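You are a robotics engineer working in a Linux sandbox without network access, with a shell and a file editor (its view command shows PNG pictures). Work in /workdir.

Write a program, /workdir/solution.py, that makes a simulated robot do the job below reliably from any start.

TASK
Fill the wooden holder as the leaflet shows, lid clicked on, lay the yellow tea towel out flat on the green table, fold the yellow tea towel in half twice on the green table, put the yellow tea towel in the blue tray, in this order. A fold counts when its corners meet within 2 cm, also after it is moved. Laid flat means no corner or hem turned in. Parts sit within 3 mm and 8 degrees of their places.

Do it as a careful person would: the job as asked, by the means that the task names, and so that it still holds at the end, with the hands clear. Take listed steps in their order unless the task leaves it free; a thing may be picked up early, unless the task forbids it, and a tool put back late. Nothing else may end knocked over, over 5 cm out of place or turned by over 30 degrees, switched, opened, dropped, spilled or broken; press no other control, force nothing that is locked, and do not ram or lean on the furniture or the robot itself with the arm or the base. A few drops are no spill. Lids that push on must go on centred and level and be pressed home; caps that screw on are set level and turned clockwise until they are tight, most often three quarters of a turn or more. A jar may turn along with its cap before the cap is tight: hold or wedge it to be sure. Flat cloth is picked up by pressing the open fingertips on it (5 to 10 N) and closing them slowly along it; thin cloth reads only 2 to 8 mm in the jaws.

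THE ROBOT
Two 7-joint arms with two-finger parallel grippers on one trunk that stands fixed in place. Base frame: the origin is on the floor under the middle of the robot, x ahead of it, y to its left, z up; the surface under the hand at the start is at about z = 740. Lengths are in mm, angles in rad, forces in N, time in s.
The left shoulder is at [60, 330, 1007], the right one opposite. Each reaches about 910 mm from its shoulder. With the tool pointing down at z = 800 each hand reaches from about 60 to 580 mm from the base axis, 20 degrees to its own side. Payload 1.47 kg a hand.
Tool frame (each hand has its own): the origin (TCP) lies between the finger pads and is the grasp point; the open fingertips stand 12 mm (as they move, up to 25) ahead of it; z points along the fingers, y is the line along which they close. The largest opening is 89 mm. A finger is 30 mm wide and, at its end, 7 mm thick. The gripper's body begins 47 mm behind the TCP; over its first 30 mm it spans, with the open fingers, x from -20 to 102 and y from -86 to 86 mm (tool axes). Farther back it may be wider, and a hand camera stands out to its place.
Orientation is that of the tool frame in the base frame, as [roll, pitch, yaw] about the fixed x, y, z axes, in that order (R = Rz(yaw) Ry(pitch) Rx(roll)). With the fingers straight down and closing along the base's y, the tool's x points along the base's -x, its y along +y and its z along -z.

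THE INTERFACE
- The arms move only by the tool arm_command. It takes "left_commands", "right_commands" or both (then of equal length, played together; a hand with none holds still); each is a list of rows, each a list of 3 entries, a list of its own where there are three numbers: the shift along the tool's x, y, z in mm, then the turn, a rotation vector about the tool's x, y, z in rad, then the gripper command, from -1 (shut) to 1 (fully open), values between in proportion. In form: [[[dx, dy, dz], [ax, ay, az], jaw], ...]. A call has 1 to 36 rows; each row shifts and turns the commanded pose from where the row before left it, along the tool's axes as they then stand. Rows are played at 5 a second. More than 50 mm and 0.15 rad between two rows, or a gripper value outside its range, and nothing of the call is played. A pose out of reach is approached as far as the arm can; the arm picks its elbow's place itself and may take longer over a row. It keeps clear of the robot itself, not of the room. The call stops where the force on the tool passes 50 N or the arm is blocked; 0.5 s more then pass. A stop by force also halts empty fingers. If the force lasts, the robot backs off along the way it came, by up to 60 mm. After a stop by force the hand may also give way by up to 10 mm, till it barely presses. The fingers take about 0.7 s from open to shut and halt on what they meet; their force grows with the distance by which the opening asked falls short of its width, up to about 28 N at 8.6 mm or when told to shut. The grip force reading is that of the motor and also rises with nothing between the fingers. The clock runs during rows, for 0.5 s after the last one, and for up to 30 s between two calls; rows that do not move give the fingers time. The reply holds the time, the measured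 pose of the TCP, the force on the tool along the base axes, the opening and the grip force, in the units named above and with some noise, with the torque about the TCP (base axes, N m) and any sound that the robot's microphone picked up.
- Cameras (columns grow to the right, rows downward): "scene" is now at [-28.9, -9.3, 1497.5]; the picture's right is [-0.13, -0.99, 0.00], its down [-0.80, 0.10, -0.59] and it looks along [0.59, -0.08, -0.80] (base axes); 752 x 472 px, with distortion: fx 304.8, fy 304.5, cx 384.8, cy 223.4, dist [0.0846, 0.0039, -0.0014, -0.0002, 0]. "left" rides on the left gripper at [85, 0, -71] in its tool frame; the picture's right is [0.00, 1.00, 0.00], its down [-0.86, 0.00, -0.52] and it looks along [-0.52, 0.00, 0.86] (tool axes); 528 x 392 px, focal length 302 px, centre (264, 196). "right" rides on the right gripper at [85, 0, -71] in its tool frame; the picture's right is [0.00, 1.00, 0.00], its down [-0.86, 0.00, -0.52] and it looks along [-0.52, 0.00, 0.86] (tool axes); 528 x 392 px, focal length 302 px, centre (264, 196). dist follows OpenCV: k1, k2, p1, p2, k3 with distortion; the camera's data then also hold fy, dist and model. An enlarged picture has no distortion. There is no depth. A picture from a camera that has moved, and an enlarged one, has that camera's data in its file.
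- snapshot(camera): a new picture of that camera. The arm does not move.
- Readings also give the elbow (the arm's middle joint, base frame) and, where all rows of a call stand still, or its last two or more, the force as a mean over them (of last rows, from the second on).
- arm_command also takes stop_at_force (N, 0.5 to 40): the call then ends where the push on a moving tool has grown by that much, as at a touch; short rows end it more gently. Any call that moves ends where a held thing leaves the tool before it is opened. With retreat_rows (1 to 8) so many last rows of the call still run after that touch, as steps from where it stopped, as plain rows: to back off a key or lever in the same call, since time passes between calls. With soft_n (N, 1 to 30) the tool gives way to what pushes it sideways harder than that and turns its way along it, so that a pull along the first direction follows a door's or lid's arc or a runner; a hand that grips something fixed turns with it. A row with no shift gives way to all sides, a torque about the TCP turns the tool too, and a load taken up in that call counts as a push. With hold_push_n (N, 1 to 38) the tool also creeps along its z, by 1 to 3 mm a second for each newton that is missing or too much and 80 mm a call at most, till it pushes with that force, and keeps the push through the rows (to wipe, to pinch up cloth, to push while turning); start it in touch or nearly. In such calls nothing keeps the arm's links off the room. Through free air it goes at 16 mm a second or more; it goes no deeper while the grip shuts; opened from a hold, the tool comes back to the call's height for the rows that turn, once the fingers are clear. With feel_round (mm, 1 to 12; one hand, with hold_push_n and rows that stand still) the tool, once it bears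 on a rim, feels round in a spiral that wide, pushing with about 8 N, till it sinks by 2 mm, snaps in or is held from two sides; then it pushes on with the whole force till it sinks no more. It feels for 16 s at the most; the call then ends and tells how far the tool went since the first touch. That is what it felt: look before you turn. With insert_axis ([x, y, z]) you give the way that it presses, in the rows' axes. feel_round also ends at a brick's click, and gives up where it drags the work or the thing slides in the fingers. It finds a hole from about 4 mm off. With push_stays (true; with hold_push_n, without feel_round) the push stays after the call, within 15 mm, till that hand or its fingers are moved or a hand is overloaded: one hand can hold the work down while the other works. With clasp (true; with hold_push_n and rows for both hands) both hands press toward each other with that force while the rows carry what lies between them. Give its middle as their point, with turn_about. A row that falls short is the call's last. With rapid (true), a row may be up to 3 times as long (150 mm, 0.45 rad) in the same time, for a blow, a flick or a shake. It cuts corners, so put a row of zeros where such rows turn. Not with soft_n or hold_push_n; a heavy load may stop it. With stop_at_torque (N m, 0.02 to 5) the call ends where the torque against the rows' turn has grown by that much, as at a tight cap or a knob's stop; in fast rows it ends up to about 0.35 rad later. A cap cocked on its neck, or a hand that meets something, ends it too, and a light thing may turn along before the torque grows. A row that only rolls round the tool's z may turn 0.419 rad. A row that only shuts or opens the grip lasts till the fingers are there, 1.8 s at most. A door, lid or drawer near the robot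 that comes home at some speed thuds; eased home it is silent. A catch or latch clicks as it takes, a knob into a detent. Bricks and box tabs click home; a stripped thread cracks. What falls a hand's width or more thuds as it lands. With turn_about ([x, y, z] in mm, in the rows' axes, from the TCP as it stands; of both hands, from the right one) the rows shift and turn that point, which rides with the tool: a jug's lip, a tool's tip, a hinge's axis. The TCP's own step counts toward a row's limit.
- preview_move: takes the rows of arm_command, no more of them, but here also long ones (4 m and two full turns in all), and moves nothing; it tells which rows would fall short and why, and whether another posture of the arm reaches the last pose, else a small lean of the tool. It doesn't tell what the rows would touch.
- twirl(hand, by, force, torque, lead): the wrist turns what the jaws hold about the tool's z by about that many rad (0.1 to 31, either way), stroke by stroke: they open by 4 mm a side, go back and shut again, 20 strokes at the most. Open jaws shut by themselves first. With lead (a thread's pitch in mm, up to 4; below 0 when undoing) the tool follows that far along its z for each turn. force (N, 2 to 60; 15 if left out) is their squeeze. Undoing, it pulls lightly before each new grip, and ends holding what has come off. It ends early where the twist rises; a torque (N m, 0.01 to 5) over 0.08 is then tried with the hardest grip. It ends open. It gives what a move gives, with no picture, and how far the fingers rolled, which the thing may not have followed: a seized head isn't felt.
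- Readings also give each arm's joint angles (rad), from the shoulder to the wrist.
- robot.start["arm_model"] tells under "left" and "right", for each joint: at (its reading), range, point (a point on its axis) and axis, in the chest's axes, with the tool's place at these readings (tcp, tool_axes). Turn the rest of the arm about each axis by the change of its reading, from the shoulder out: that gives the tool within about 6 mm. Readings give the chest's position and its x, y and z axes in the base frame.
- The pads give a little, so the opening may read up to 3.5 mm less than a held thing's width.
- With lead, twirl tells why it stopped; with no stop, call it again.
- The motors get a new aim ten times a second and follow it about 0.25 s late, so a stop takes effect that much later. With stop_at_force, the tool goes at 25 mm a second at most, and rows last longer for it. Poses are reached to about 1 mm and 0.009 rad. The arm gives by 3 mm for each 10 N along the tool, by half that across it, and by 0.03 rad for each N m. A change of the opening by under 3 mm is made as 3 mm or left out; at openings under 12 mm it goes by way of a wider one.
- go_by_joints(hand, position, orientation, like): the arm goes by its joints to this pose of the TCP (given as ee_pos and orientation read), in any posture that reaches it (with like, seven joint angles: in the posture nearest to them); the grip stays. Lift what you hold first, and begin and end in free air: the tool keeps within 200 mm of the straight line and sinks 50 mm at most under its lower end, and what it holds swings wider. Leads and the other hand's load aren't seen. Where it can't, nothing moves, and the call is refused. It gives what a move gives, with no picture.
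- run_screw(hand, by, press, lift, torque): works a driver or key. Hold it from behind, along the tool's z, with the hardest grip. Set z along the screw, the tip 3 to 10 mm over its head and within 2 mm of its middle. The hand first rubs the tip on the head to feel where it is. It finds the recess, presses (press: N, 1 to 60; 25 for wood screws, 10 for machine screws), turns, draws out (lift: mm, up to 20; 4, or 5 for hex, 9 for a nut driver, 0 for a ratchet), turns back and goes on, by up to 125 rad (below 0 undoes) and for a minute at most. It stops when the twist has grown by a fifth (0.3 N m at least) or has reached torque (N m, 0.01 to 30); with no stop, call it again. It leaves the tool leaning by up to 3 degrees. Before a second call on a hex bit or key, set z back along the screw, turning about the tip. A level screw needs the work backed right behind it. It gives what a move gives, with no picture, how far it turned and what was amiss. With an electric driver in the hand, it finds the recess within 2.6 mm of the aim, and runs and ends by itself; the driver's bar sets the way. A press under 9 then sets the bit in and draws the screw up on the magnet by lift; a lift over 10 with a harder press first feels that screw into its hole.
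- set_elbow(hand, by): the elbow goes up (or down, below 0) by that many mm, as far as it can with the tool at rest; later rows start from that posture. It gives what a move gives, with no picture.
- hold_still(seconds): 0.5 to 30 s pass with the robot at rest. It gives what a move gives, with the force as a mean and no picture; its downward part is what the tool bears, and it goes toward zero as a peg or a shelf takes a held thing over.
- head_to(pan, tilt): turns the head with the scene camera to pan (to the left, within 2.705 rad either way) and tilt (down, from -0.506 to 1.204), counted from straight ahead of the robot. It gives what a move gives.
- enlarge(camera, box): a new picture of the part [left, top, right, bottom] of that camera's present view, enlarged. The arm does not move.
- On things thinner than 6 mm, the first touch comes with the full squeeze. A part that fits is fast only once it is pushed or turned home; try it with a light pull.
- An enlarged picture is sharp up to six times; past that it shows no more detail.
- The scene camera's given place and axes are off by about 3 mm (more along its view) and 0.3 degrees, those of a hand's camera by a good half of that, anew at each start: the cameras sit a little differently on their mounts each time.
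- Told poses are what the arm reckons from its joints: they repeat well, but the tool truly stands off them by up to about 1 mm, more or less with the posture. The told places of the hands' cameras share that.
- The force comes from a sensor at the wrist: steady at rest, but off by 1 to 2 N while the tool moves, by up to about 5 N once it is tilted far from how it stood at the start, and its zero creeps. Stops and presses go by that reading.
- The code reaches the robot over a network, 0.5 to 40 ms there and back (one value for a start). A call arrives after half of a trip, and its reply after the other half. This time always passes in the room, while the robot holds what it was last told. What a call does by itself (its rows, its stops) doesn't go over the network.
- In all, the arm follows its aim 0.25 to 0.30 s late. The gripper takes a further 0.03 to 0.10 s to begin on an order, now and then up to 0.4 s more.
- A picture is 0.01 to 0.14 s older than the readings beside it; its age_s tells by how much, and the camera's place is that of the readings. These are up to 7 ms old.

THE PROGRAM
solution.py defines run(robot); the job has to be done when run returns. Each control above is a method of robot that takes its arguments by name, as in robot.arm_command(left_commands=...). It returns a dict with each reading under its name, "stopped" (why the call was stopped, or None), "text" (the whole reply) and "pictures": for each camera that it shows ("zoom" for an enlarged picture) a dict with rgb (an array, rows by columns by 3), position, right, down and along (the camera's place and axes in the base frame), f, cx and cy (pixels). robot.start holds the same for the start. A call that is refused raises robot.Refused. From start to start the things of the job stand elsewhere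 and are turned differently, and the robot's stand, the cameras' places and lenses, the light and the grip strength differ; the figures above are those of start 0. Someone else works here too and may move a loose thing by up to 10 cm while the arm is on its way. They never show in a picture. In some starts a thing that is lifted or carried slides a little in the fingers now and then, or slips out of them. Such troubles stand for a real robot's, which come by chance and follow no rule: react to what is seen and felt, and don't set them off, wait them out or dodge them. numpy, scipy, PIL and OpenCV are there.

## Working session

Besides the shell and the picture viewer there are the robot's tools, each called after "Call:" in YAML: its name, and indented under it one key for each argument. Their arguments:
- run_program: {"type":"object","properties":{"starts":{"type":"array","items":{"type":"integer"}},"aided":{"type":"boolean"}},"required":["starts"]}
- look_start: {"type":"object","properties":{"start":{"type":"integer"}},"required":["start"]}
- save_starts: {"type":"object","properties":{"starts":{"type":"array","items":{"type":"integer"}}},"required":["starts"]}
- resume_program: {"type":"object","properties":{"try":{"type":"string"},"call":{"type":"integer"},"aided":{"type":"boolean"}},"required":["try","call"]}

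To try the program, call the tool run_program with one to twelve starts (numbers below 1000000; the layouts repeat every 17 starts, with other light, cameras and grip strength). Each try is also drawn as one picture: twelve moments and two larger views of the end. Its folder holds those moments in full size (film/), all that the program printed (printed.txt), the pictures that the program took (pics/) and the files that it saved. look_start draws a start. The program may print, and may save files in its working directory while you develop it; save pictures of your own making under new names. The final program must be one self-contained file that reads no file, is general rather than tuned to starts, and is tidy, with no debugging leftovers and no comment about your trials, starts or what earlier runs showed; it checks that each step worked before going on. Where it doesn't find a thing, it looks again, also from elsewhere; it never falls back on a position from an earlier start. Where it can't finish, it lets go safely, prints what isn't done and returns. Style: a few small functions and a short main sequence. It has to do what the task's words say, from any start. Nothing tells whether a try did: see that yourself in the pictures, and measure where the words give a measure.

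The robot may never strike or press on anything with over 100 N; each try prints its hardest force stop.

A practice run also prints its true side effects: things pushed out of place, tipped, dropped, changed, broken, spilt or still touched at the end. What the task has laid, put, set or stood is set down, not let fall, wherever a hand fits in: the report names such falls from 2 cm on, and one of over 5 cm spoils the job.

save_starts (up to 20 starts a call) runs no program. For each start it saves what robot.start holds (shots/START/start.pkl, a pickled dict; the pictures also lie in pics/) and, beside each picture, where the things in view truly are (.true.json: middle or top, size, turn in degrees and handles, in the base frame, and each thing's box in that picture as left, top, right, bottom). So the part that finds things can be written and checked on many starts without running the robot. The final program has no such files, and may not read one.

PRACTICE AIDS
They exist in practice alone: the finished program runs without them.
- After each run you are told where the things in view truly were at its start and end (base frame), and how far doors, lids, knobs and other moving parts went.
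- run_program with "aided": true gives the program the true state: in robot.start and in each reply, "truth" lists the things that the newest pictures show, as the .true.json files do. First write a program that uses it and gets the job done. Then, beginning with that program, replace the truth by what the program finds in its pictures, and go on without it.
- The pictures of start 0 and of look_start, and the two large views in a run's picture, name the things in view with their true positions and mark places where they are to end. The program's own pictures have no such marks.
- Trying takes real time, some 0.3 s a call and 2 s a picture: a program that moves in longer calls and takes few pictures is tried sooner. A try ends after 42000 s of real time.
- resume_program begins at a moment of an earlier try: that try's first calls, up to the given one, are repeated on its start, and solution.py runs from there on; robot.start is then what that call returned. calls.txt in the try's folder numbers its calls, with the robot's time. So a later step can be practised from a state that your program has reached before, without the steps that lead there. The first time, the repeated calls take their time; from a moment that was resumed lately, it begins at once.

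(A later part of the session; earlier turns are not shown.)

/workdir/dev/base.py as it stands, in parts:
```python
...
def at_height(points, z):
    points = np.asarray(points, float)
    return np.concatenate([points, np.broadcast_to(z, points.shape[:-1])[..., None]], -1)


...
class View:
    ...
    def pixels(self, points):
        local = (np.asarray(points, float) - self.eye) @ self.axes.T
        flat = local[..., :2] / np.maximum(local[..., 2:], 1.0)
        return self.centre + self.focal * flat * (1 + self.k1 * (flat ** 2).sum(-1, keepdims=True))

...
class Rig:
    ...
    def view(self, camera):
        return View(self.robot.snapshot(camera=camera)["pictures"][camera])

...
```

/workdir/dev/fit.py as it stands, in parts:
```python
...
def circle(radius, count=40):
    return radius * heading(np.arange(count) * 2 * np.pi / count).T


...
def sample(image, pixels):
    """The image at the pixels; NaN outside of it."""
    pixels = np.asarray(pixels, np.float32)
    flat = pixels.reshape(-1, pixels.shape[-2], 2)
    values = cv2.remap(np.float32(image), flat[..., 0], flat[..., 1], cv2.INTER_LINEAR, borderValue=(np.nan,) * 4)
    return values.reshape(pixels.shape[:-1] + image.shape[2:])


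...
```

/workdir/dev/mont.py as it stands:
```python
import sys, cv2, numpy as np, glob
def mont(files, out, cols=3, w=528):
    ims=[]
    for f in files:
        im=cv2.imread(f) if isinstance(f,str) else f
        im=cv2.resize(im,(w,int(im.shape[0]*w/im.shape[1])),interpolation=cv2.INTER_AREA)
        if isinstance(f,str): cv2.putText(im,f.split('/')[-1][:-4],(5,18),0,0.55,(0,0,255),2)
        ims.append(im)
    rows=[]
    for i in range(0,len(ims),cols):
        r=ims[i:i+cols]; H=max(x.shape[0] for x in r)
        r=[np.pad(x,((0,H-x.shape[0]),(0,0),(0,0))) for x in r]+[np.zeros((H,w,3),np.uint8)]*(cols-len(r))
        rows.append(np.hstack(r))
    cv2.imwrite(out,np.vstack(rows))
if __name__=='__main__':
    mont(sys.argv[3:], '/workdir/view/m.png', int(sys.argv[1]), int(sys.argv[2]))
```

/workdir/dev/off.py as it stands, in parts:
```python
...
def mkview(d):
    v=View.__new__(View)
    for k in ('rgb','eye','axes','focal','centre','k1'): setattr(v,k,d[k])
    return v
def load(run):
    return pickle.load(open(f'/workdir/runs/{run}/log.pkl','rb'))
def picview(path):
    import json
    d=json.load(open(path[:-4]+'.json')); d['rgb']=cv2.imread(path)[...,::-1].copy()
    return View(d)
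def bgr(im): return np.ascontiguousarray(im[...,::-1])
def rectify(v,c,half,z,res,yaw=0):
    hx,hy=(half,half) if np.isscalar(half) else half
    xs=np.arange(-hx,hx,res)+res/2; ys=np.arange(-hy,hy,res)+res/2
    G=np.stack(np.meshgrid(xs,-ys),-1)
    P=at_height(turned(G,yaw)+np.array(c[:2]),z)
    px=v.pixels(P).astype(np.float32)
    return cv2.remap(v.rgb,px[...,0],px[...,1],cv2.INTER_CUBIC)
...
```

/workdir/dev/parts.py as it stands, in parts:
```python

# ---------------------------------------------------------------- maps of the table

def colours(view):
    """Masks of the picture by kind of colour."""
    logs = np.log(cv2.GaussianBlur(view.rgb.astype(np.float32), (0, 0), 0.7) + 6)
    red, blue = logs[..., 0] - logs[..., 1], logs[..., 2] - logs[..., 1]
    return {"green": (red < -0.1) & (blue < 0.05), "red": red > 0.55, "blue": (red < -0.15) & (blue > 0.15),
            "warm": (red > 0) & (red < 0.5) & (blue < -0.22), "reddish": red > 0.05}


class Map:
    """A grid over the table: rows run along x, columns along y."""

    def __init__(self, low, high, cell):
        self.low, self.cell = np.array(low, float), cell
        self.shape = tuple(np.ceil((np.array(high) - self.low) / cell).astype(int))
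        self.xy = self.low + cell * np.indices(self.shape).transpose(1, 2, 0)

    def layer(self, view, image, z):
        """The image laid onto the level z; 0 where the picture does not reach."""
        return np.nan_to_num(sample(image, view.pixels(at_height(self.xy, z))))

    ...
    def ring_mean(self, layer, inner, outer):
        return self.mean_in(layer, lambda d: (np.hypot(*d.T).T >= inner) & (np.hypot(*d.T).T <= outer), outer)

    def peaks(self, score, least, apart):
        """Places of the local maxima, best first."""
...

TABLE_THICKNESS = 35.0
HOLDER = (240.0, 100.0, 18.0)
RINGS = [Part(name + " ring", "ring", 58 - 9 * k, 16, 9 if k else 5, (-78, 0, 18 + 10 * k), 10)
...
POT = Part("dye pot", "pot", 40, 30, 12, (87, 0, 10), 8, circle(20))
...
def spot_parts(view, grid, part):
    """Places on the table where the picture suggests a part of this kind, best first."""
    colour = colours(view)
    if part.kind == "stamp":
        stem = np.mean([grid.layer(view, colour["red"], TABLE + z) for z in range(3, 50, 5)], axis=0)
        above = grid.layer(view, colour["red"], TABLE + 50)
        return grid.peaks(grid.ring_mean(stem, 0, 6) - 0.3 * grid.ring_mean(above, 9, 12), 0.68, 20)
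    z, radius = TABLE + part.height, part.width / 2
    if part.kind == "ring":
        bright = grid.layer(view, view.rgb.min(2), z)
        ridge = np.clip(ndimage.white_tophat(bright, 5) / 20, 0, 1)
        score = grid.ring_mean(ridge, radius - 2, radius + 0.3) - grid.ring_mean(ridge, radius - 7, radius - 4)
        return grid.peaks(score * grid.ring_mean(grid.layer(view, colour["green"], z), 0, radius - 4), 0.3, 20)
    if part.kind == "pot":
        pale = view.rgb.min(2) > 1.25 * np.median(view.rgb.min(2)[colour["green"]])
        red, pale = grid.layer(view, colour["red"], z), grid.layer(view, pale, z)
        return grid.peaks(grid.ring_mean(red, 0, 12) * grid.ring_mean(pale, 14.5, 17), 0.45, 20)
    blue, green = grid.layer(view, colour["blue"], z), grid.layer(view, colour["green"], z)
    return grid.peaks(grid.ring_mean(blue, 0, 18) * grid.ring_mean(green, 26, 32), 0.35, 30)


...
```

```bash
cd /workdir/runs; cat 007_start12/notes.txt | cut -c1-230; echo; grep -n "SOUND\|pressed\|touch" 007_start9/notes.txt | cut -c1-400
```

```text
[9 12s] inspect large ring [599.01 162.53 737.12   0.     0.     0.  ] 0.83
[11 14s] pregrasp [0. 0. 0. 0. 0. 0.] 0.0 [599.01 162.53 766.18  -0.3   -0.     0.  ]
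[17 17s] inspect large ring [554.12  99.28 737.14   0.     0.     0.  ] 0.73
[19 19s] pregrasp [1.95 0.1  0.   0.   0.   0.  ] 0.44 [554.12  99.28 766.18  -0.44  -0.     0.  ]
[22 22s] gripped 57.5 [ 0.4 -0.1  0.3]
[26 28s] compare part [-3.14 -2.92 -3.29  0.   -0.9   0.01] 0.52 holder [ 2.78  2.36 -2.76 -0.08] 0.85
[27 28s] aligned [-0.07 -0.74 61.44 -0.    0.   -0.01]
[30 30s] compare part [ 0.85 -0.26  0.47  0.    0.95 -0.47] 0.52 holder [-0.09  0.39 -0.01  0.01] 0.82
[31 31s] aligned [ 0.05 -0.28 16.59  0.   -0.    0.01]
[32 34s] down [ 0.07 -0.08 -0.27  0.   -0.   -0.01] [-1.   0.3  3.1] , tilt: [-0.075, 0.956]
[37 40s] inspect medium ring [484.73 438.87 737.47   0.     0.     0.  ] 0.91
[39 41s] pregrasp [1.51 0.58 0.   0.   0.   0.  ] 0.26 [484.73 438.87 772.     0.25  -0.    -0.  ]
[43 43s] inspect medium ring [484.81 439.07 737.67   0.     0.     0.  ] 0.89
[45 45s] pregrasp [1.54 0.79 0.   0.   0.   0.  ] 0.34 [484.81 439.07 772.     0.25  -0.    -0.  ]
[49 47s] inspect medium ring [484.68 439.12 737.27   0.     0.     0.  ] 0.89
[51 48s] pregrasp [1.55 0.55 0.   0.   0.   0.  ] 0.34 [484.68 439.12 772.     0.25  -0.    -0.  ]
[55 50s] inspect medium ring [484.7  439.27 737.33   0.     0.     0.  ] 0.93
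[57 52s] pregrasp [1.54 0.42 0.   0.   0.   0.  ] 0.34 [484.7  439.27 772.     0.25  -0.    -0.  ]
[61 54s] inspect medium ring [484.69 439.11 737.36   0.     0.     0.  ] 0.95
[63 55s] pregrasp [1.43 0.64 0.   0.   0.   0.  ] 0.38 [484.69 439.11 772.     0.25  -0.    -0.  ]
[66 59s] gripped 49.2 [ 0.3 -0.2  0.3]
[70 62s] compare part [-1.23 -3.2  -2.44  0.   -0.12 -0.79] 0.53 holder [0.3  0.11 0.05 0.1 ] 0.88
[71 63s] aligned [-0.04  0.22 52.06  0.   -0.   -0.01]
[74 64s] compare part [ 0.58 -0.08  0.49  0.    1.31  0.62] 0.66 holder [-0.21  0.05 -0.11 -0.09] 0.83
[75 66s] aligned [ 0.03 -0.28 16.77  0.   -0.    0.  ]
[76 69s] down [ 0.3   0.31  0.97 -0.    0.   -0.  ] [-0.1  0.   0.2] , tilt: [-0.075, 0.956]
stopped in row 14 (left hand): the force on the tool changed by as much as was asked; the commanded pose now lies on the row's line, as far along as the tool got
[81 74s] inspect small ring [407.17 249.05 737.41   0.     0.     0.  ] 0.93
[83 75s] pregrasp [ 1.41 -0.7   0.    0.    0.    0.  ] 0.53 [407.17 249.05 772.85  -0.23  -0.     0.  ]
[86 79s] gripped 40.0 [ 0.  -0.2  0.9]
[90 84s] compare part [-2.03 -2.49 -2.32  0.   -0.86  0.76] 0.6 holder [ 0.25 -0.12  0.11  0.05] 0.89
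[91 84s] aligned [ 0.06 -0.66 41.72 -0.   -0.01  0.  ]
[94 86s] compare part [-0.34 -0.38 -0.12  0.    1.2  -1.07] 0.64 holder [-0.16  0.06  0.01 -0.05] 0.87
[95 87s] aligned [-0.31 -0.28 15.45  0.    0.   -0.  ]
[96 90s] down [ 0.65 -0.34  0.03  0.   -0.    0.01] [-1.1 -0.5  3.5] , tilt: [-0.075, 0.956]
[101 94s] inspect tiny ring [367.53 378.53 737.05   0.     0.     0.  ] 0.91
[103 96s] pregrasp [1.9  1.23 0.   0.   0.   0.  ] 0.46 [367.53 378.53 773.71   0.16  -0.    -0.  ]
[106 99s] gripped 30.8 [-0.3 -0.3  0.3]
[110 104s] compare part [ 0.65 -2.49  0.59  0.    1.04 -2.77] 0.58 holder [-0.25 -0.07 -0.02  0.03] 0.92
[111 105s] aligned [-0.08  0.19 34.54  0.    0.   -0.  ]
[114 106s] compare part [ 1.17 -0.37  0.9   0.    1.06 -1.06] 0.58 holder [ 0.08  0.14 -0.01 -0.05] 0.87
[115 107s] aligned [-0.03  0.6  16.1  -0.   -0.    0.  ]
[116 108s] down [ 0.29  0.44 14.6  -0.   -0.    0.  ] [-0.1 -0.8  0. ] , tilt: [-0.075, 0.956]
stopped in row 3 (left hand): the force on the tool changed by as much as was asked; the commanded pose now lies on the row's line, as far along as the tool got
[121 112s] inspect square stamp [475.02 319.09 737.58   0.89   0.     0.  ] 1.0
[123 114s] pregrasp [0.25 0.68 0.   0.01 0.   0.  ] 0.67 [475.02 319.09 792.15  -0.43  -0.     0.  ]
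[126 119s] gripped 14.0 [ 0.2 -0.2  2.2]
[130 123s] compare part [-0.98 -2.61 -2.34  0.05 -0.09  0.71] 0.93 holder [ 0.06 -0.18 -0.18 -0.03] 0.87
[131 124s] aligned [-0.58 -0.31 70.83 -0.   -0.01 -0.  ]
[134 125s] compare part [-0.81 -0.23 -1.35 -0.13  1.48 -0.08] 0.91 holder [-0.04 -0.09  0.11 -0.05] 0.9
[135 126s] aligned [ 0.46  0.01 12.48 -0.    0.    0.01]
[136 128s] down [ 0.34 -0.29  7.22 -0.    0.   -0.  ] [ 0.  -0.5  0.6] , tilt: [-0.075, 0.956]
stopped in row 7 (left hand): the force on the tool changed by as much as was asked; the commanded pose now lies on the row's line, as far along as the tool got
[141 132s] inspect round stamp [547.2  246.19 737.14   0.     0.     0.  ] 0.99
[143 135s] pregrasp [ 1.46 -0.99  0.    0.    0.    0.  ] 0.66 [547.2  246.19 792.15   0.13  -0.    -0.  ]
[146 139s] gripped 13.6 [-0.1 -0.4  0.3]
[150 143s] compare part [-1.37 -2.61 -2.02  0.   -0.3   0.76] 0.93 holder [0.22 0.22 0.41 0.02] 0.84
[151 144s] aligned [-0.54 -0.63 69.71 -0.    0.    0.  ]
[154 145s] compare part [-0.69 -0.17  0.52  0.    1.48 -0.02] 0.83 holder [-0.58 -0.01 -0.1   0.1 ] 0.87
[155 146s] aligned [ 0.7   0.1  20.39 -0.   -0.    0.  ]
[156 147s] down [-1.12  0.07 20.59  0.   -0.01  0.  ] [ 0.6 -0.5  1.7] , tilt: [-0.075, 0.956]
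stopped in row 4 (left hand): the force on the tool changed by as much as was asked; the commanded pose now lies on the row's line, as far along as the tool got
[161 152s] inspect oblong stamp [477.19 147.09 737.02   0.85   0.     0.  ] 0.97
[163 154s] pregrasp [ 1.    0.01  0.   -0.01  0.    0.  ] 0.64 [477.19 147.09 792.15  -0.61  -0.     0.  ]
[166 158s] gripped 14.0 [-0.1 -0.2  0.5]
[170 162s] compare part [-1.87 -2.36 -1.84 -0.34 -0.34  1.02] 0.94 holder [ 0.01  0.05 -0.26 -0.07] 0.8
[171 164s] aligned [-0.02  0.17 69.73  0.    0.    0.  ]
[174 165s] compare part [ 0.35  0.06  0.1   0.   -0.13  0.07] 0.92 holder [ 0.1   0.09 -0.14  0.09] 0.95
[175 166s] aligned [ 0.02 -0.04 14.51 -0.   -0.   -0.  ]
[176 169s] down [ 0.99  0.59  1.38 -0.    0.    0.  ] [ 0.1 -0.2  0.5] , tilt: [-0.075, 0.956]
stopped in row 12 (left hand): the force on the tool changed by as much as was asked; the commanded pose now lies on the row's line, as far along as the tool got
[181 175s] inspect triangular stamp [409.38 483.48 738.61   1.54   0.     0.  ] 1.0
[183 176s] pregrasp [ 1.24  0.82  0.   -0.04  0.    0.  ] 0.71 [409.38 483.48 792.15   0.51  -0.    -0.  ]
[186 180s] gripped 14.0 [ 0.1 -0.6  0.1]
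[190 184s] compare part [ 0.3  -2.6  -0.45  1.48 -0.03  0.81] 0.93 holder [-0.91  1.58  0.48 -0.04] 0.88
[191 185s] aligned [-0.1   0.39 72.31  0.    0.    0.  ]
[194 187s] compare part [-0.13  0.32 -0.5   0.06  0.38 -0.2 ] 0.92 holder [-0.1   0.35  0.   -0.04] 0.83
[195 188s] aligned [ 0.29 -0.85 13.42 -0.   -0.   -0.  ]
[196 191s] down [ 0.39  0.55  0.62 -0.   -0.   -0.  ] [ 0.2 -0.3  0.4] , tilt: [-0.075, 0.956]
stopped in row 11 (left hand): the force on the tool changed by as much as was asked; the commanded pose now lies on the row's line, as far along as the tool got

90:[208 227s] touch [ 0.66 -0.11  1.79 -0.15  0.05 -0.01]
91:[209 230s] pressed [ 1.66 -0.21  0.19 -0.15  0.05 -0.  ] [-20.6   4.5  34.9] , tilt: [-0.082, 0.867]
92:[210 230s] SOUND ['heard: snap']
```

View /workdir/runs/007_start12/film.png

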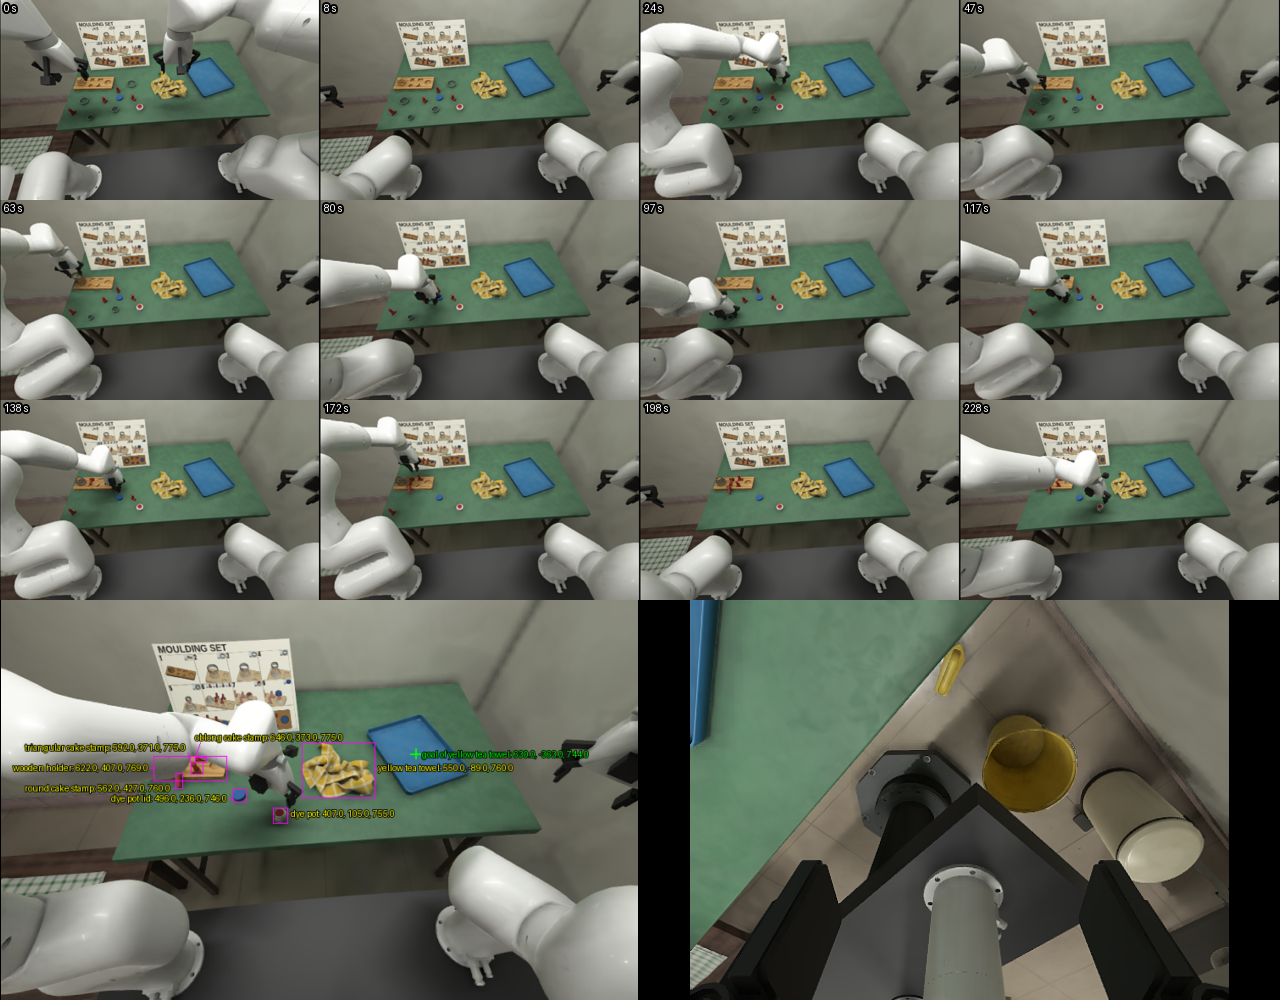

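```bash
cd /workdir; ls runs; cat dev/e1.py; python3 - <<'E'
import json,glob
for s in (0,9,14):
    t=json.load(open(glob.glob(f'/workdir/shots/{s}/pics/*scene*.true.json')[0]))
    t=t if isinstance(t,list) else t.get('things',t)
    for x in t:
        if 'towel' in x['name'] or 'tray' in x['name']: print(s,x)
E
ls runs/*start14*/pics | head -40
```

```text
002_start1
003_start1
004_start14
005_start1
005_start12
005_start5
005_start8
006_start0
006_start5
006_start9
007_start0
007_start12
007_start9
def run(robot):
    g = Rig(robot)
    C = g.towel()
    h = 'right'
    g.move(h, [450, -100, 900], down(0)); g.show('a', h)
    g.note(robot.hold_still(seconds=1)); g.show('held', h)
    g.move(h); g.show('zero', h)
    c = C[0]; mid = np.array(g.truth['yellow tea towel']['centre'])
    d = (mid-c)[:2]; d /= np.linalg.norm(d)
    p = c[:2]+15*d
    yaw = np.arctan2(d[1], d[0])
    print('yaw', yaw)
    g.move(h, [*p, 800], down(yaw), jaw=0.0, wait=2); g.show('above', h)
    g.snap(h)
    g.move(h, [*p, 740], step=5, stop_at_force=5); g.show('touch', h); print(g.r['text'])
    g.snap(h)
    P, R = g.cmd[h]
    g.play({h: [(P, R, j) for j in np.linspace(0, -1, 10)]+[(P, R, -1)]*3}, hold_push_n=7); g.show('pinch', h); print(g.r['text'])
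    g.snap(h)
    g.cmd[h] = g.pose(h)
    g.move(h, [*p, 850], step=20); g.show('lift', h)
    g.snap(h); g.zoom_at([*p, 800]); g.towel()
    g.move(h, [560, -60, 1000], down(0), step=25); g.show('lift', h)
    g.snap(h); g.zoom_at([560, -60, 880]); g.towel()
    g.move(h, [560, -60, 1200], down(0), step=25, wait=5); g.show('lift', h)
    g.snap(h); g.snap('scene'); g.zoom_at([560, -60, 1000], 200); g.towel()
0 {'name': 'yellow tea towel', 'centre': [661.0, -109.0, 762.0], 'corners': [[813.0, -120.0, 755.0], [674.0, 2.0, 766.0], [550.0, -137.0, 768.0], [626.0, -209.0, 753.0]], 'top_z': 818.0, 'own_corners': [[556.0, -128.0, 741.0], [653.0, -205.0, 741.0], [801.0, -85.0, 741.0], [674.0, 2.0, 766.0]], 'lies_open': 0.2, 'box': [355, 180, 420, 218]}
0 {'name': 'tray', 'top': [600.0, -458.0, 744.0], 'size': [229.0, 299.0], 'yaw': -81.0}
9 {'name': 'yellow tea towel', 'centre': [717.0, -80.0, 760.0], 'corners': [[883.0, -67.0, 741.0], [720.0, 72.0, 741.0], [607.0, -132.0, 746.0], [722.0, -200.0, 752.0]], 'top_z': 801.0, 'own_corners': [[635.0, -123.0, 741.0], [722.0, -200.0, 752.0], [864.0, -25.0, 741.0], [720.0, 72.0, 741.0]], 'lies_open': 0.28, 'box': [337, 162, 428, 224]}
9 {'name': 'tray', 'top': [605.0, -466.0, 744.0], 'size': [229.0, 299.0], 'yaw': -91.0}
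14 {'name': 'yellow tea towel', 'centre': [629.0, -91.0, 760.0], 'corners': [[794.0, -75.0, 744.0], [644.0, 44.0, 741.0], [510.0, -132.0, 749.0], [621.0, -206.0, 754.0]], 'top_z': 814.0, 'own_corners': [[531.0, -128.0, 741.0], [621.0, -206.0, 754.0], [764.0, -40.0, 741.0], [644.0, 44.0, 741.0]], 'lies_open': 0.26, 'box': [352, 178, 429, 241]}
14 {'name': 'tray', 'top': [556.0, -425.0, 744.0], 'size': [229.0, 299.0], 'yaw': -89.0}
14 {'name': 'blue tray', 'centre': [556.0, -425.0, 752.0], 'size': [235.0, 305.0, 25.0], 'yaw': -89.0, 'tilt': 0, 'foot_top_z': [740.0, 765.0], 'box': [454, 183, 562, 268]}
000_left.json
000_left.png
000_right.json
000_right.png
000_scene.json
000_scene.png
006_right.json
006_right.png
008_right.json
008_right.png
011_right.json
011_right.png
013_right.json
013_right.png
014_scene.json
014_scene.png
015_zoom.json
015_zoom.png
017_right.json
017_right.png
018_zoom.json
018_zoom.png
020_right.json
020_right.png
021_scene.json
021_scene.png
022_zoom.json
022_zoom.png
```

```bash
cd /workdir; python3 dev/mont.py 4 420 runs/004_start14/pics/{006_right,008_right,011_right,013_right,015_zoom,017_right,018_zoom,022_zoom}.png; python3 - <<'E'
import json,glob
for s in range(17):
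    t=json.load(open(glob.glob(f'/workdir/shots/{s}/pics/*scene*.true.json')[0]))
    t=t if isinstance(t,list) else t.get('things',t)
    d={x['name']:x for x in t}
    g=lambda n,k: d[n][k] if n in d else None
    tab=[x for x in t if 'table' in x['name']]
    print(s,'tab',tab[0].get('top',tab[0].get('centre'))[:2] if tab else None,'hold',g('wooden holder','centre'),g('wooden holder','yaw'),'tray',g('tray','top'),g('tray','yaw'),'towel',g('yellow tea towel','centre'))
E
```

```text
0 tab [715.0, -50.0] hold [677.0, 350.0, 769.0] 92.0 tray [600.0, -458.0, 744.0] -81.0 towel [661.0, -109.0, 762.0]
1 tab [665.0, 0.0] hold [656.0, 262.0, 769.0] -85.0 tray [617.0, -296.0, 744.0] -106.0 towel [574.0, -35.0, 758.0]
2 tab [715.0, 0.0] hold [686.0, 314.0, 769.0] -99.0 tray [595.0, -363.0, 744.0] -114.0 towel [530.0, -25.0, 760.0]
3 tab [615.0, -50.0] hold [616.0, 383.0, 769.0] -88.0 tray [488.0, -502.0, 744.0] -84.0 towel [490.0, -31.0, 759.0]
4 tab [765.0, 0.0] hold [765.0, 327.0, 769.0] -93.0 tray [620.0, -292.0, 744.0] -108.0 towel [622.0, -20.0, 759.0]
5 tab [765.0, 0.0] hold [706.0, 272.0, 769.0] 99.0 tray [744.0, -426.0, 744.0] -87.0 towel [628.0, -58.0, 761.0]
6 tab [615.0, -50.0] hold [591.0, 251.0, 769.0] 79.0 tray [600.0, -350.0, 744.0] -115.0 towel [443.0, -94.0, 760.0]
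7 tab [665.0, 0.0] hold [655.0, 288.0, 769.0] -87.0 tray [534.0, -362.0, 744.0] -99.0 towel [587.0, -55.0, 759.0]
8 tab [615.0, 0.0] hold [565.0, 370.0, 769.0] -90.0 tray [496.0, -304.0, 744.0] -82.0 towel [497.0, 26.0, 760.0]
9 tab [765.0, -50.0] hold [761.0, 284.0, 769.0] -91.0 tray [605.0, -466.0, 744.0] -91.0 towel [717.0, -80.0, 760.0]
10 tab [765.0, -100.0] hold [767.0, 304.0, 769.0] -89.0 tray [668.0, -534.0, 744.0] -95.0 towel [652.0, -126.0, 760.0]
11 tab [765.0, -100.0] hold [720.0, 318.0, 769.0] -78.0 tray [702.0, -489.0, 744.0] -71.0 towel [620.0, -151.0, 759.0]
12 tab [665.0, -50.0] hold [622.0, 407.0, 769.0] -92.0 tray [630.0, -363.0, 744.0] -73.0 towel [550.0, -89.0, 760.0]
13 tab [615.0, -100.0] hold [575.0, 172.0, 769.0] -92.0 tray [546.0, -438.0, 744.0] -91.0 towel [535.0, -128.0, 759.0]
14 tab [715.0, -50.0] hold [684.0, 386.0, 769.0] -90.0 tray [556.0, -425.0, 744.0] -89.0 towel [629.0, -91.0, 760.0]
15 tab [765.0, -100.0] hold [713.0, 298.0, 769.0] -91.0 tray [626.0, -548.0, 744.0] -93.0 towel [612.0, -102.0, 760.0]
16 tab [715.0, -50.0] hold [707.0, 356.0, 769.0] -97.0 tray [692.0, -394.0, 744.0] -74.0 towel [658.0, -111.0, 760.0]
```

View /workdir/view/m.png

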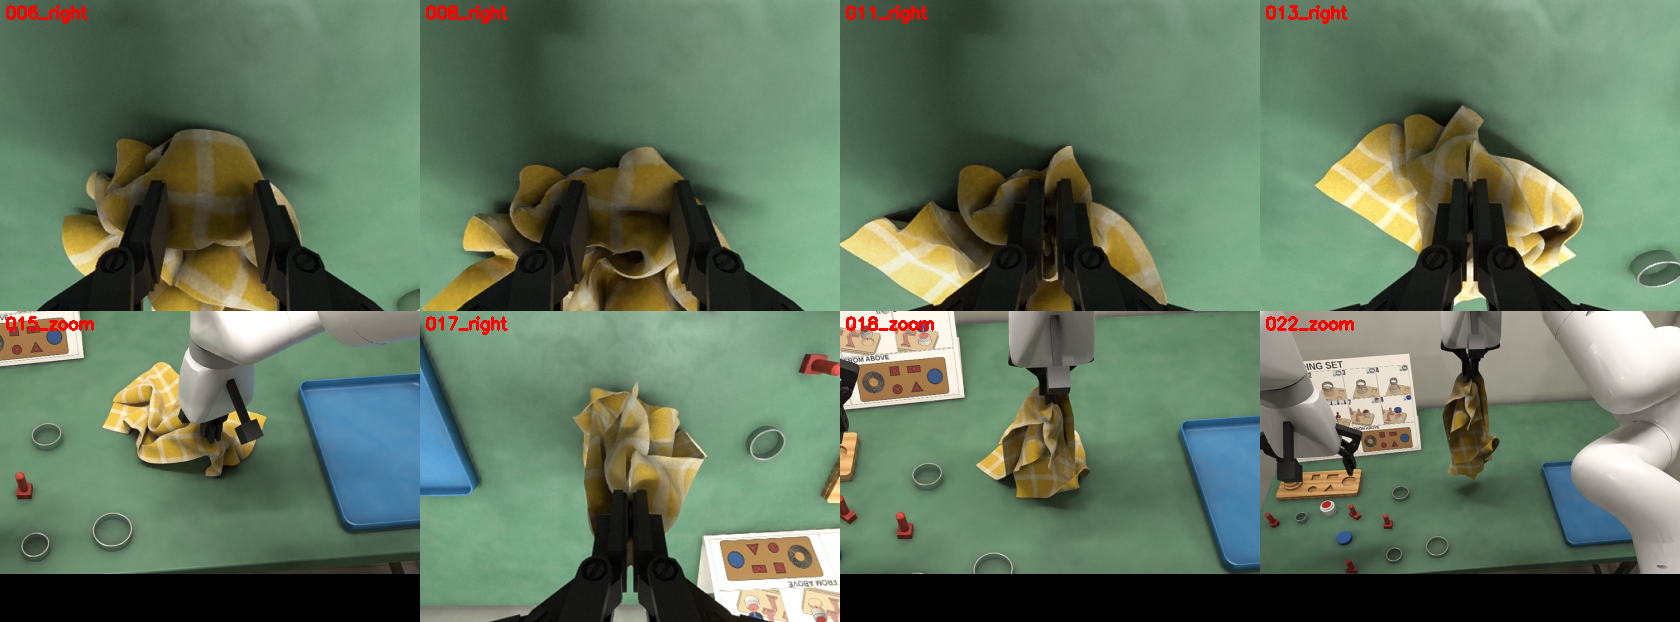

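```bash
cd /workdir; ls runs/007_start12/pics | grep png | tail -12; tail -5 runs/007_start12/calls.txt | cut -c1-200; cat dev/m4.py; cat runs/007_start9/notes.txt | grep -v "inspect\|pregrasp\|gripped" | cut -c1-150 | head -90
```

```text
231_scene.png
232_zoom.png
234_left.png
236_left.png
239_left.png
241_left.png
243_left.png
245_left.png
248_left.png
250_left.png
252_left.png
254_left.png
219 222.5 s snapshot
220 224.8 s arm_command
221 224.8 s snapshot
222 227.7 s arm_command
223 227.7 s snapshot
from off import *
NAMES={'dye pot':POT,'dye pot lid':LID}
for p in RINGS: NAMES[p.name.replace(' ring',' pastry ring')]=p
for p in STAMPS: NAMES[p.name.replace(' stamp',' cake stamp')]=p
runs=sys.argv[1:]
for run in runs:
    T,log=load(run)
    D={d['tag']:d for d in log}
    tb=find_table(mkview(D['scene'])); t=T['green table']['top']
    print(run,'table err',tb[0]-[t[0]-340,t[1]-590],tb[1]-[t[0]+340,t[1]+590])
    v=mkview(D['scene_parts']); t0=time.time()
    H=T['wooden holder']; p=spot_holder(v,Map(*tb,4),[])
    print('  holder',None if p is None else (p[:2]-H['centre'][:2],np.degrees(wrap(p[3]-np.radians(H['yaw']))).round(1)),round(time.time()-t0,2))
    grid=Map(tb[0]+[0,450],tb[1]-[130,0],1.25)
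    out=[]
    for part in RINGS+[POT,LID,STAMPS[0]]:
        c=spot_parts(v,grid,part)
        tr=np.array([T[n]['centre'][:2] for n,q in NAMES.items() if q is part or q.kind==part.kind=='stamp'])
        out.append(part.name.split()[0]+':'+','.join(str(int(np.linalg.norm(tr-x,axis=1).min())) for x in c))
    print('  ',' '.join(out),round(time.time()-t0,2))
    out=[]
    for d in log:
        n=d['tag']
        if n.endswith(' full') and n[:-5] in NAMES:
            part=NAMES[n[:-5]]; v=mkview(d); c=np.array(T[n[:-5]]['centre'][:2])
            cs=spot_parts(v,Map(c-130,c+130,1.25),part)
            xy=min(cs,key=lambda x:np.linalg.norm(x-c)) if cs else None
            if xy is None: out.append(n+' MISSED'); continue
            g=pose(xy,740,0)
        elif n in NAMES and xy is not None:
            vf=v; v=mkview(d); q=part
            fits=sorted([(*fit_loose(v,q,xy),q) for q in (STAMPS if part.kind=='stamp' else [part])],key=lambda f:-f[1])
            p,s,q=fits[0]
            pf,sf=fit_pose(vf,part_edges(vf,q),p,[3,3,0,.15*(q.sides>0),0,0])
            out.append(f"{part.name[:3]}{'' if q is part else ' WRONG'} {s:.2f}/{fits[-1 if len(fits)==1 else 1][1]:.2f}")
    print('  ',' | '.join(out))
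[18 22s] compare part [ 0.71 -0.71  0.08  0.   -1.63  0.83] 0.58 holder [ 8.54 -1.17 -0.45 -0.33] 0.77
[19 23s] aligned [ 0.55  0.2  61.75 -0.   -0.01  0.01]
[22 24s] compare part [ 0.11 -0.02  0.32  0.    1.45 -1.16] 0.58 holder [-0.41 -0.31  0.3  -0.06] 0.83
[23 25s] aligned [ 0.22 -0.11 16.15 -0.    0.    0.  ]
[24 28s] down [ 0.72  0.18  0.45 -0.    0.   -0.  ] [-0.1 -0.2  0.5] , tilt: [-0.082, 0.867]
stopped in row 13 (left hand): the force on the tool changed by as much as was asked; the commanded pose now lies on the row's line, as far along as t
[38 43s] compare part [ 0.41 -0.69  0.02  0.   -1.37  0.45] 0.53 holder [ 0.01  0.41 -0.49  0.09] 0.8
[39 44s] aligned [-0.31 -0.3  51.61  0.   -0.01  0.01]
[42 45s] compare part [0.5  0.22 0.56 0.   0.82 0.33] 0.6 holder [-0.12  0.11  0.35 -0.07] 0.81
[43 46s] aligned [ 0.49  0.12 16.44 -0.01 -0.    0.  ]
[44 49s] down [ 0.54 -0.3   1.34  0.   -0.   -0.  ] [-0.2  0.   0.8] , tilt: [-0.082, 0.867]
stopped in row 13 (left hand): the force on the tool changed by as much as was asked; the commanded pose now lies on the row's line, as far along as t
[58 64s] compare part [ 1.6   0.03 -0.92  0.   -0.73 -1.61] 0.44 holder [ 0.21  0.01 -0.09  0.05] 0.82
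[59 65s] aligned [ 0.25 -0.89 42.39  0.   -0.   -0.  ]
[62 66s] compare part [-0.52 -0.58 -1.22  0.    0.86 -1.59] 0.5 holder [-0.02 -0.16  0.21 -0.02] 0.8
[63 68s] aligned [-0.09 -1.12 14.01  0.   -0.   -0.  ]
[64 71s] down [ 0.31 -0.14  1.52 -0.    0.    0.  ] [ 0.5 -0.6  0.5] , tilt: [-0.082, 0.867]
stopped in row 12 (left hand): the force on the tool changed by as much as was asked; the commanded pose now lies on the row's line, as far along as t
[78 84s] compare part [ 1.37  0.48  1.96  0.   -2.01 -2.06] 0.49 holder [-0.1   0.25  0.04  0.07] 0.83
[79 85s] aligned [-0.38  0.72 34.66  0.01  0.    0.  ]
[82 86s] compare part [-0.58 -0.68 -1.45  0.    0.9  -1.12] 0.46 holder [ 0.03 -0.27  0.06 -0.04] 0.78
[83 88s] aligned [-0.4  -0.06 14.43 -0.   -0.   -0.01]
[84 91s] down [ 0.17  0.37  1.14  0.01 -0.    0.  ] [ 0.  -0.3  0.6] , tilt: [-0.082, 0.867]
stopped in row 12 (left hand): the force on the tool changed by as much as was asked; the commanded pose now lies on the row's line, as far along as t
[98 108s] compare part [-0.38 -0.34  1.23 -0.23 -1.03 -0.09] 1.0 holder [ 0.08 -0.03  0.41 -0.04] 0.84
[99 109s] aligned [ 0.39 -0.39 70.98  0.   -0.    0.  ]
[102 110s] compare part [ 0.22  0.2   0.28 -0.3  -0.67  0.34] 0.97 holder [-0.36 -0.06 -0.33 -0.  ] 0.79
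[103 111s] aligned [ 0.45 -0.21 15.18 -0.   -0.   -0.  ]
[104 114s] down [ 0.65 -0.31  1.38 -0.   -0.   -0.  ] [0.  0.2 0.6] , tilt: [-0.082, 0.867]
stopped in row 13 (left hand): the force on the tool changed by as much as was asked; the commanded pose now lies on the row's line, as far along as t
[118 130s] compare part [-0.36 -0.29  0.42  0.   -0.3  -0.24] 1.0 holder [ 0.83  0.32  0.08 -0.02] 0.8
[119 131s] aligned [-0.08  0.3  70.93 -0.   -0.    0.  ]
[122 132s] compare part [3.56 1.1  0.07 0.   0.55 1.46] 0.69 holder [ 0.24 -0.19  0.24 -0.36] 0.56
[123 134s] aligned [ 0.25  0.13 14.34 -0.    0.    0.  ]
[124 136s] down [ 1.11 -0.38  9.85 -0.01  0.01  0.  ] [ 1.5 -0.6  0.3] , tilt: [-0.082, 0.867]
stopped in row 7 (left hand): the force on the tool changed by as much as was asked; the commanded pose now lies on the row's line, as far along as th
[138 150s] compare part [ 0.9   0.13  1.48  0.19 -0.51  0.23] 1.0 holder [-0.73  0.06  0.06  0.39] 0.88
[139 151s] aligned [-0.56  0.1  71.42 -0.   -0.01 -0.  ]
[142 152s] compare part [ 0.17 -0.36  0.3  -0.36 -0.12 -0.4 ] 0.89 holder [-0.24 -0.55 -0.07  0.04] 0.93
[143 154s] aligned [-0.32 -0.06 14.49 -0.    0.   -0.  ]
[144 157s] down [ 0.15  0.    1.24 -0.   -0.    0.01] [-0.2  0.   0.8] , tilt: [-0.082, 0.867]
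stopped in row 12 (left hand): the force on the tool changed by as much as was asked; the commanded pose now lies on the row's line, as far along as t
[158 172s] compare part [ 0.16 -0.16  0.1   0.33  0.24  0.21] 1.0 holder [0.7  0.86 0.29 0.01] 0.87
[159 173s] aligned [ 0.47 -0.   70.7   0.   -0.   -0.  ]
[162 174s] compare part [-0.3   0.23 -0.23 -0.11  0.55  0.01] 0.94 holder [-0.49 -0.5  -0.49 -0.03] 0.86
[163 175s] aligned [ 0.57  0.23 14.08 -0.01  0.   -0.  ]
[164 178s] down [ 0.57  0.12 -0.22  0.    0.   -0.  ] [-1.4  0.3  3.2] , tilt: [-0.082, 0.867]
[178 193s] compare part [-1.72  0.46  0.44  0.   -0.64  1.3 ] 0.79 holder [-0.19 -0.22 -0.05  0.07] 0.91
[179 194s] aligned [ 0.11  0.53 72.96  0.   -0.    0.  ]
[182 195s] compare part [ 0.29 -0.26 -0.05  0.    0.14 -0.45] 0.8 holder [-0.33 -0.31  0.01 -0.02] 0.98
[183 196s] aligned [-0.49  0.03 12.83 -0.01  0.   -0.01]
[184 199s] down [-0.18 -0.02  0.21  0.   -0.01  0.  ] [-0.1  0.2  0.6] , tilt: [-0.082, 0.867]
stopped in row 11 (left hand): the force on the tool changed by as much as was asked; the commanded pose now lies on the row's line, as far along as t
[198 214s] compare part [-0.52 -0.24 -0.15  0.    0.9   0.06] 1.0 holder [ 0.3   0.17 -0.03  0.05] 0.99
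[199 215s] aligned [-0.7  -0.09 45.35 -0.   -0.01  0.  ]
[202 216s] compare part [ 0.37 -0.05 -0.03  0.    0.69 -0.17] 0.98 holder [-0.05 -0.14 -0.03 -0.04] 0.93
[203 217s] aligned [ 0.03 -0.11 12.77  0.   -0.    0.01]
[204 220s] down [ 0.05 -0.56  1.88  0.    0.   -0.  ] [-0.2  0.2  0.8] , tilt: [-0.082, 0.867]
stopped in row 11 (left hand): the force on the tool changed by as much as was asked; the commanded pose now lies on the row's line, as far along as t
[208 227s] touch [ 0.66 -0.11  1.79 -0.15  0.05 -0.01]
[209 230s] pressed [ 1.66 -0.21  0.19 -0.15  0.05 -0.  ] [-20.6   4.5  34.9] , tilt: [-0.082, 0.867]
[210 230s] SOUND ['heard: snap']
```

```bash
cd /workdir/dev; cat > m5.py <<'E'
from off import *
ims=[]
for f in ['232_zoom','243_left','245_left','248_left','250_left','252_left','254_left']:
    v=picview(f'/workdir/runs/007_start12/pics/{f}.png'); c=np.array([407.,105])
    px=v.pixels([407,105,770])
    if not(0<px[0]<v.rgb.shape[1] and 0<px[1]<v.rgb.shape[0]): continue
    r=rectify(v,c,45,770,0.4); ims.append(bgr(r))
    g=Map(c-60,c+60,1.25); col=colours(v)
    red=g.layer(v,col['red'],770)
    sc=g.ring_mean(red,0,12); i=np.unravel_index(sc.argmax(),sc.shape); p=g.xy[i]
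    ring=sample(v.rgb,v.pixels(at_height(circle(15,12)+p,770))[None])[0]
    print(f,p,sc.max().round(2),np.median(ring,0),np.median(v.rgb[col['green']],0),spot_parts(v,g,POT))
mont(ims,'/workdir/view/m.png',5,225)
E
python3 m5.py
```

```text
232_zoom [407.   101.25] 0.98 [243.43 243.07 235.42] [103. 148. 115.] [array([405.75, 101.25])]
243_left [407.  102.5] 0.89 [248.11 249.21 244.93] [ 95. 133. 109.] [array([408.25, 102.5 ])]
245_left [405.75 102.5 ] 1.0 [132.38 137.75 126.14] [ 95. 136. 110.] []
248_left [405.75 102.5 ] 0.96 [215.49 221.71 211.89] [100. 142. 115.] [array([405.75, 102.5 ])]
250_left [405.75 102.5 ] 1.0 [134.68 142.39 130.9 ] [ 99. 142. 115.] []
252_left [404.5  101.25] 0.91 [182.9  186.46 177.41] [ 91. 129. 105.] [array([405.75, 100.  ])]
254_left [405.75 103.75] 0.99 [121.03 123.99 114.87] [ 89. 129. 104.] []
```

View /workdir/view/m.png

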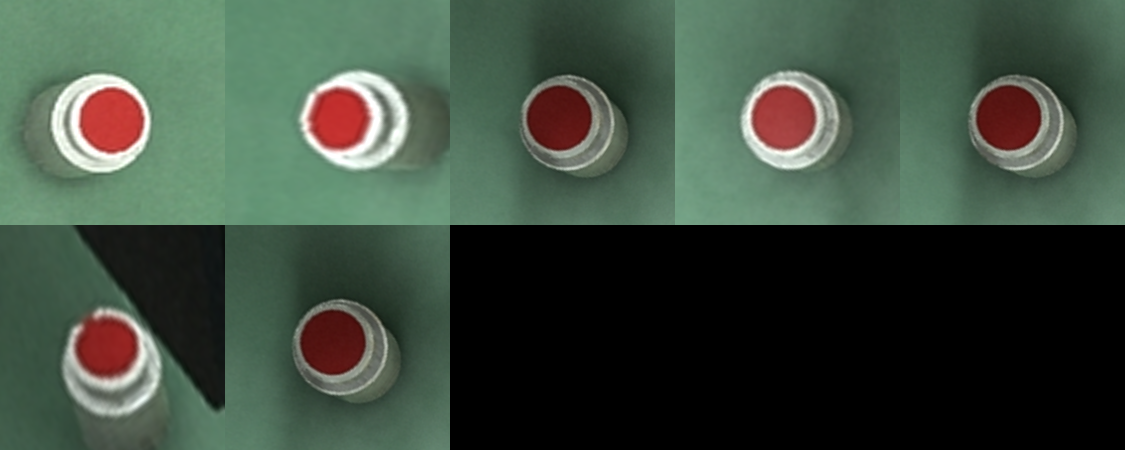

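```bash
cd /workdir/dev; python3 - <<'E'
import re
s=open('parts.py').read()
old=s[s.index('def colours(view):'):s.index('class Map:')]
new='''def tints(view):
    """Each pixel's red and blue against its green, on a log scale, with the camera's colour cast taken out."""
    logs = np.log(cv2.GaussianBlur(view.rgb.astype(np.float32), (0, 0), 0.7) + 6)
    tint = logs[..., [0, 2]] - logs[..., [1]]
    table = (abs(tint - TABLE_TINT) < 0.16).all(-1)
    if table.mean() > 0.05:
        tint += TABLE_TINT - np.median(tint[table], axis=0)
    return tint[..., 0], tint[..., 1]


def colours(view):
    """Masks of the picture by kind of colour."""
    red, blue = tints(view)
    return {"green": (red < -0.14) & (blue < 0.05), "red": red > 0.55, "blue": (red < -0.15) & (blue > 0.15),
            "warm": (red > 0) & (red < 0.5) & (blue < -0.22), "reddish": red > 0.05,
            "pale": (red > -0.14) & (red < 0.3) & (blue > -0.25),
            "yellow": (red > -0.05) & (red < 0.45) & (blue + red < -0.33)}


'''
s=s.replace(old,new)
s=s.replace('''# ---------------------------------------------------------------- maps of the table

''','''# ---------------------------------------------------------------- maps of the table

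TABLE_TINT = np.float32([-0.32, -0.21])
TABLE_THICKNESS = 35.0


''')
s=s.replace('TABLE_THICKNESS = 35.0\nHOLDER','HOLDER')
s=s.replace('''        pale = view.rgb.min(2) > 1.25 * np.median(view.rgb.min(2)[colour["green"]])
        red, pale = grid.layer(view, colour["red"], z), grid.layer(view, pale, z)
        return grid.peaks(grid.ring_mean(red, 0, 12) * grid.ring_mean(pale, 14.5, 17), 0.45, 20)
''','''        red, pale = grid.layer(view, colour["red"], z), grid.layer(view, colour["pale"], z)
        return grid.peaks(grid.ring_mean(red, 0, 12) * grid.ring_mean(pale, 14.5, 17), 0.4, 20)
''')
open('parts.py','w').write(s)
E
python3 m5.py; python3 m4.py 006_start0 006_start5 006_start9
cat > m6.py <<'E'
from off import *
for s in range(17):
    out=[]
    for cam in ('scene','left','right'):
        v=picview(f'/workdir/shots/{s}/pics/000_{cam}.png')
        logs = np.log(cv2.GaussianBlur(v.rgb.astype(np.float32), (0, 0), 0.7) + 6); t=logs[...,[0,2]]-logs[...,[1]]
        m=(abs(t-TABLE_TINT)<0.16).all(-1)
        out.append(f'{np.median(t[m],0)} {m.mean():.2f}')
    print(s,*out)
E
python3 m6.py
```

```text
232_zoom [407.   101.25] 0.98 [243.43 243.07 235.42] [103. 148. 115.] [array([405.75, 101.25])]
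243_left [407.  102.5] 0.88 [248.11 249.21 244.93] [ 96. 135. 111.] [array([409.5, 102.5])]
245_left [405.75 102.5 ] 1.0 [132.38 137.75 126.14] [ 96. 138. 112.] [array([407. , 102.5])]
248_left [405.75 102.5 ] 0.96 [215.49 221.71 211.89] [101. 143. 116.] [array([405.75, 102.5 ])]
250_left [405.75 102.5 ] 1.0 [134.68 142.39 130.9 ] [101. 144. 117.] [array([407. , 102.5])]
252_left [404.5  101.25] 0.9 [182.9  186.46 177.41] [ 92. 132. 107.] [array([405.75, 100.  ])]
254_left [405.75 103.75] 0.99 [121.03 123.99 114.87] [ 91. 131. 106.] [array([405.75, 102.5 ])]
006_start0 table err [-16.48  -1.  ] [-14.  -2.]
  holder (array([-14.75,  -6.07]), np.float64(-0.1)) 0.34
   large:13 medium:11,115 small:16,285 tiny:13,163,109 dye:16 lid:17 round:19,15,14,14,1,5 1.17
   lar 0.99/0.99 | lar 0.95/0.95 | med 0.96/0.96 | med 0.84/0.84 | sma 1.00/1.00 | sma 0.90/0.90 | tin 0.94/0.94 | tin 0.93/0.93 | rou 1.00/0.45 | rou 1.00/0.48 | squ 1.00/0.55 | squ 1.00/0.58 | tri 1.00/0.55 | tri 0.98/0.54 | obl 1.00/0.65 | obl 1.00/0.51 | dye 0.90/0.90 | dye 0.88/0.88 | lid 0.95/0.95 | lid 0.99/0.99
006_start5 table err [-10.43  -3.  ] [-4. -4.]
  holder (array([-9.75, -3.58]), np.float64(0.8)) 0.32
   large:10 medium:12,162 small:8,167 tiny:6,150,301 dye:11 lid:15 round:8,9,8,11,9 1.13
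   lar 0.99/0.99 | lar 0.98/0.98 | med 0.96/0.96 | med 1.00/1.00 | sma 0.99/0.99 | sma 1.00/1.00 | tin 0.85/0.85 | tin 0.89/0.89 | rou 0.94/0.47 | rou 1.00/0.46 | squ 0.92/0.57 | squ 1.00/0.59 | tri 1.00/0.57 | tri 1.00/0.56 | obl 1.00/0.53 | obl 1.00/0.51 | dye 0.92/0.92 | dye pot full MISSED | lid 0.97/0.97 | lid 0.96/0.96
006_start9 table err [-7.39 -4.  ] [5. 4.]
  holder (array([-6.02,  2.18]), np.float64(0.2)) 0.3
   large:4 medium:5,217 small:4,326 tiny:5,158 dye:6 lid:9 round:7,7,11,8,14,13 1.0
   lar 0.84/0.84 | lar 0.93/0.93 | med 0.95/0.95 | med 0.93/0.93 | sma 0.76/0.76 | sma 0.74/0.74 | tin 0.86/0.86 | tin 0.96/0.96 | rou 1.00/0.46 | rou 1.00/0.50 | squ 1.00/0.56 | squ 1.00/0.52 | tri 1.00/0.64 | tri 1.00/0.57 | obl 0.99/0.48 | obl 1.00/0.49 | dye 0.92/0.92 | dye pot full MISSED | lid 0.95/0.95 | lid 0.96/0.96
0 [-0.33 -0.23] 0.11 [-0.35 -0.21] 0.56 [-0.33 -0.22] 0.53
1 [-0.3  -0.19] 0.20 [-0.29 -0.18] 0.48 [-0.27 -0.21] 0.42
2 [-0.3  -0.26] 0.14 [-0.25 -0.27] 0.50 [-0.27 -0.27] 0.59
3 [-0.39 -0.13] 0.14 [-0.29 -0.17] 0.48 [-0.36 -0.14] 0.68
4 [-0.33 -0.22] 0.15 [-0.28 -0.24] 0.42 [-0.32 -0.21] 0.49
5 [-0.28 -0.22] 0.10 [-0.28 -0.18] 0.58 [-0.26 -0.22] 0.54
6 [-0.21 -0.26] 0.21 [-0.31 -0.2 ] 0.55 [-0.29 -0.22] 0.50
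7 [-0.3  -0.23] 0.13 [-0.3  -0.23] 0.56 [-0.33 -0.15] 0.50
8 [-0.31 -0.23] 0.13 [-0.28 -0.24] 0.48 [-0.33 -0.21] 0.48
9 [-0.37 -0.18] 0.14 [-0.35 -0.19] 0.38 [-0.31 -0.21] 0.51
10 [-0.3 -0.2] 0.11 [-0.34 -0.17] 0.40 [-0.32 -0.18] 0.43
11 [-0.29 -0.24] 0.09 [-0.24 -0.27] 0.42 [-0.27 -0.25] 0.53
12 [-0.34 -0.25] 0.15 [-0.34 -0.21] 0.46 [-0.34 -0.19] 0.57
13 [-0.31 -0.18] 0.16 [-0.25 -0.19] 0.46 [-0.28 -0.17] 0.48
14 [-0.27 -0.24] 0.10 [-0.27 -0.23] 0.48 [-0.29 -0.22] 0.57
15 [-0.34 -0.2 ] 0.11 [-0.31 -0.22] 0.49 [-0.31 -0.22] 0.45
16 [-0.3  -0.23] 0.13 [-0.26 -0.32] 0.53 [-0.29 -0.17] 0.50
```

```bash
cd /workdir/dev; cat > m5.py <<'E'
from off import *
ims=[]
for run in ('006_start5','006_start9'):
    T,log=load(run)
    for d in log:
        if d['tag']=='dye pot full':
            v=mkview(d); c=np.array(T['dye pot']['centre'][:2]); ims.append(bgr(rectify(v,c,45,770,0.4)))
            g=Map(c-60,c+60,1.25); col=colours(v); red=g.layer(v,col['red'],770); pale=g.layer(v,col['pale'],770)
            print(g.ring_mean(red,0,12).max(),(g.ring_mean(red,0,12)*g.ring_mean(pale,14.5,17)).max())
mont(ims,'/workdir/view/m.png',5,225)
E
python3 m5.py
```

```text
0.4408463 0.42651266
0.16197938 0.15447716
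0.99999994 0.9610911
0.35942832 0.07224232
```

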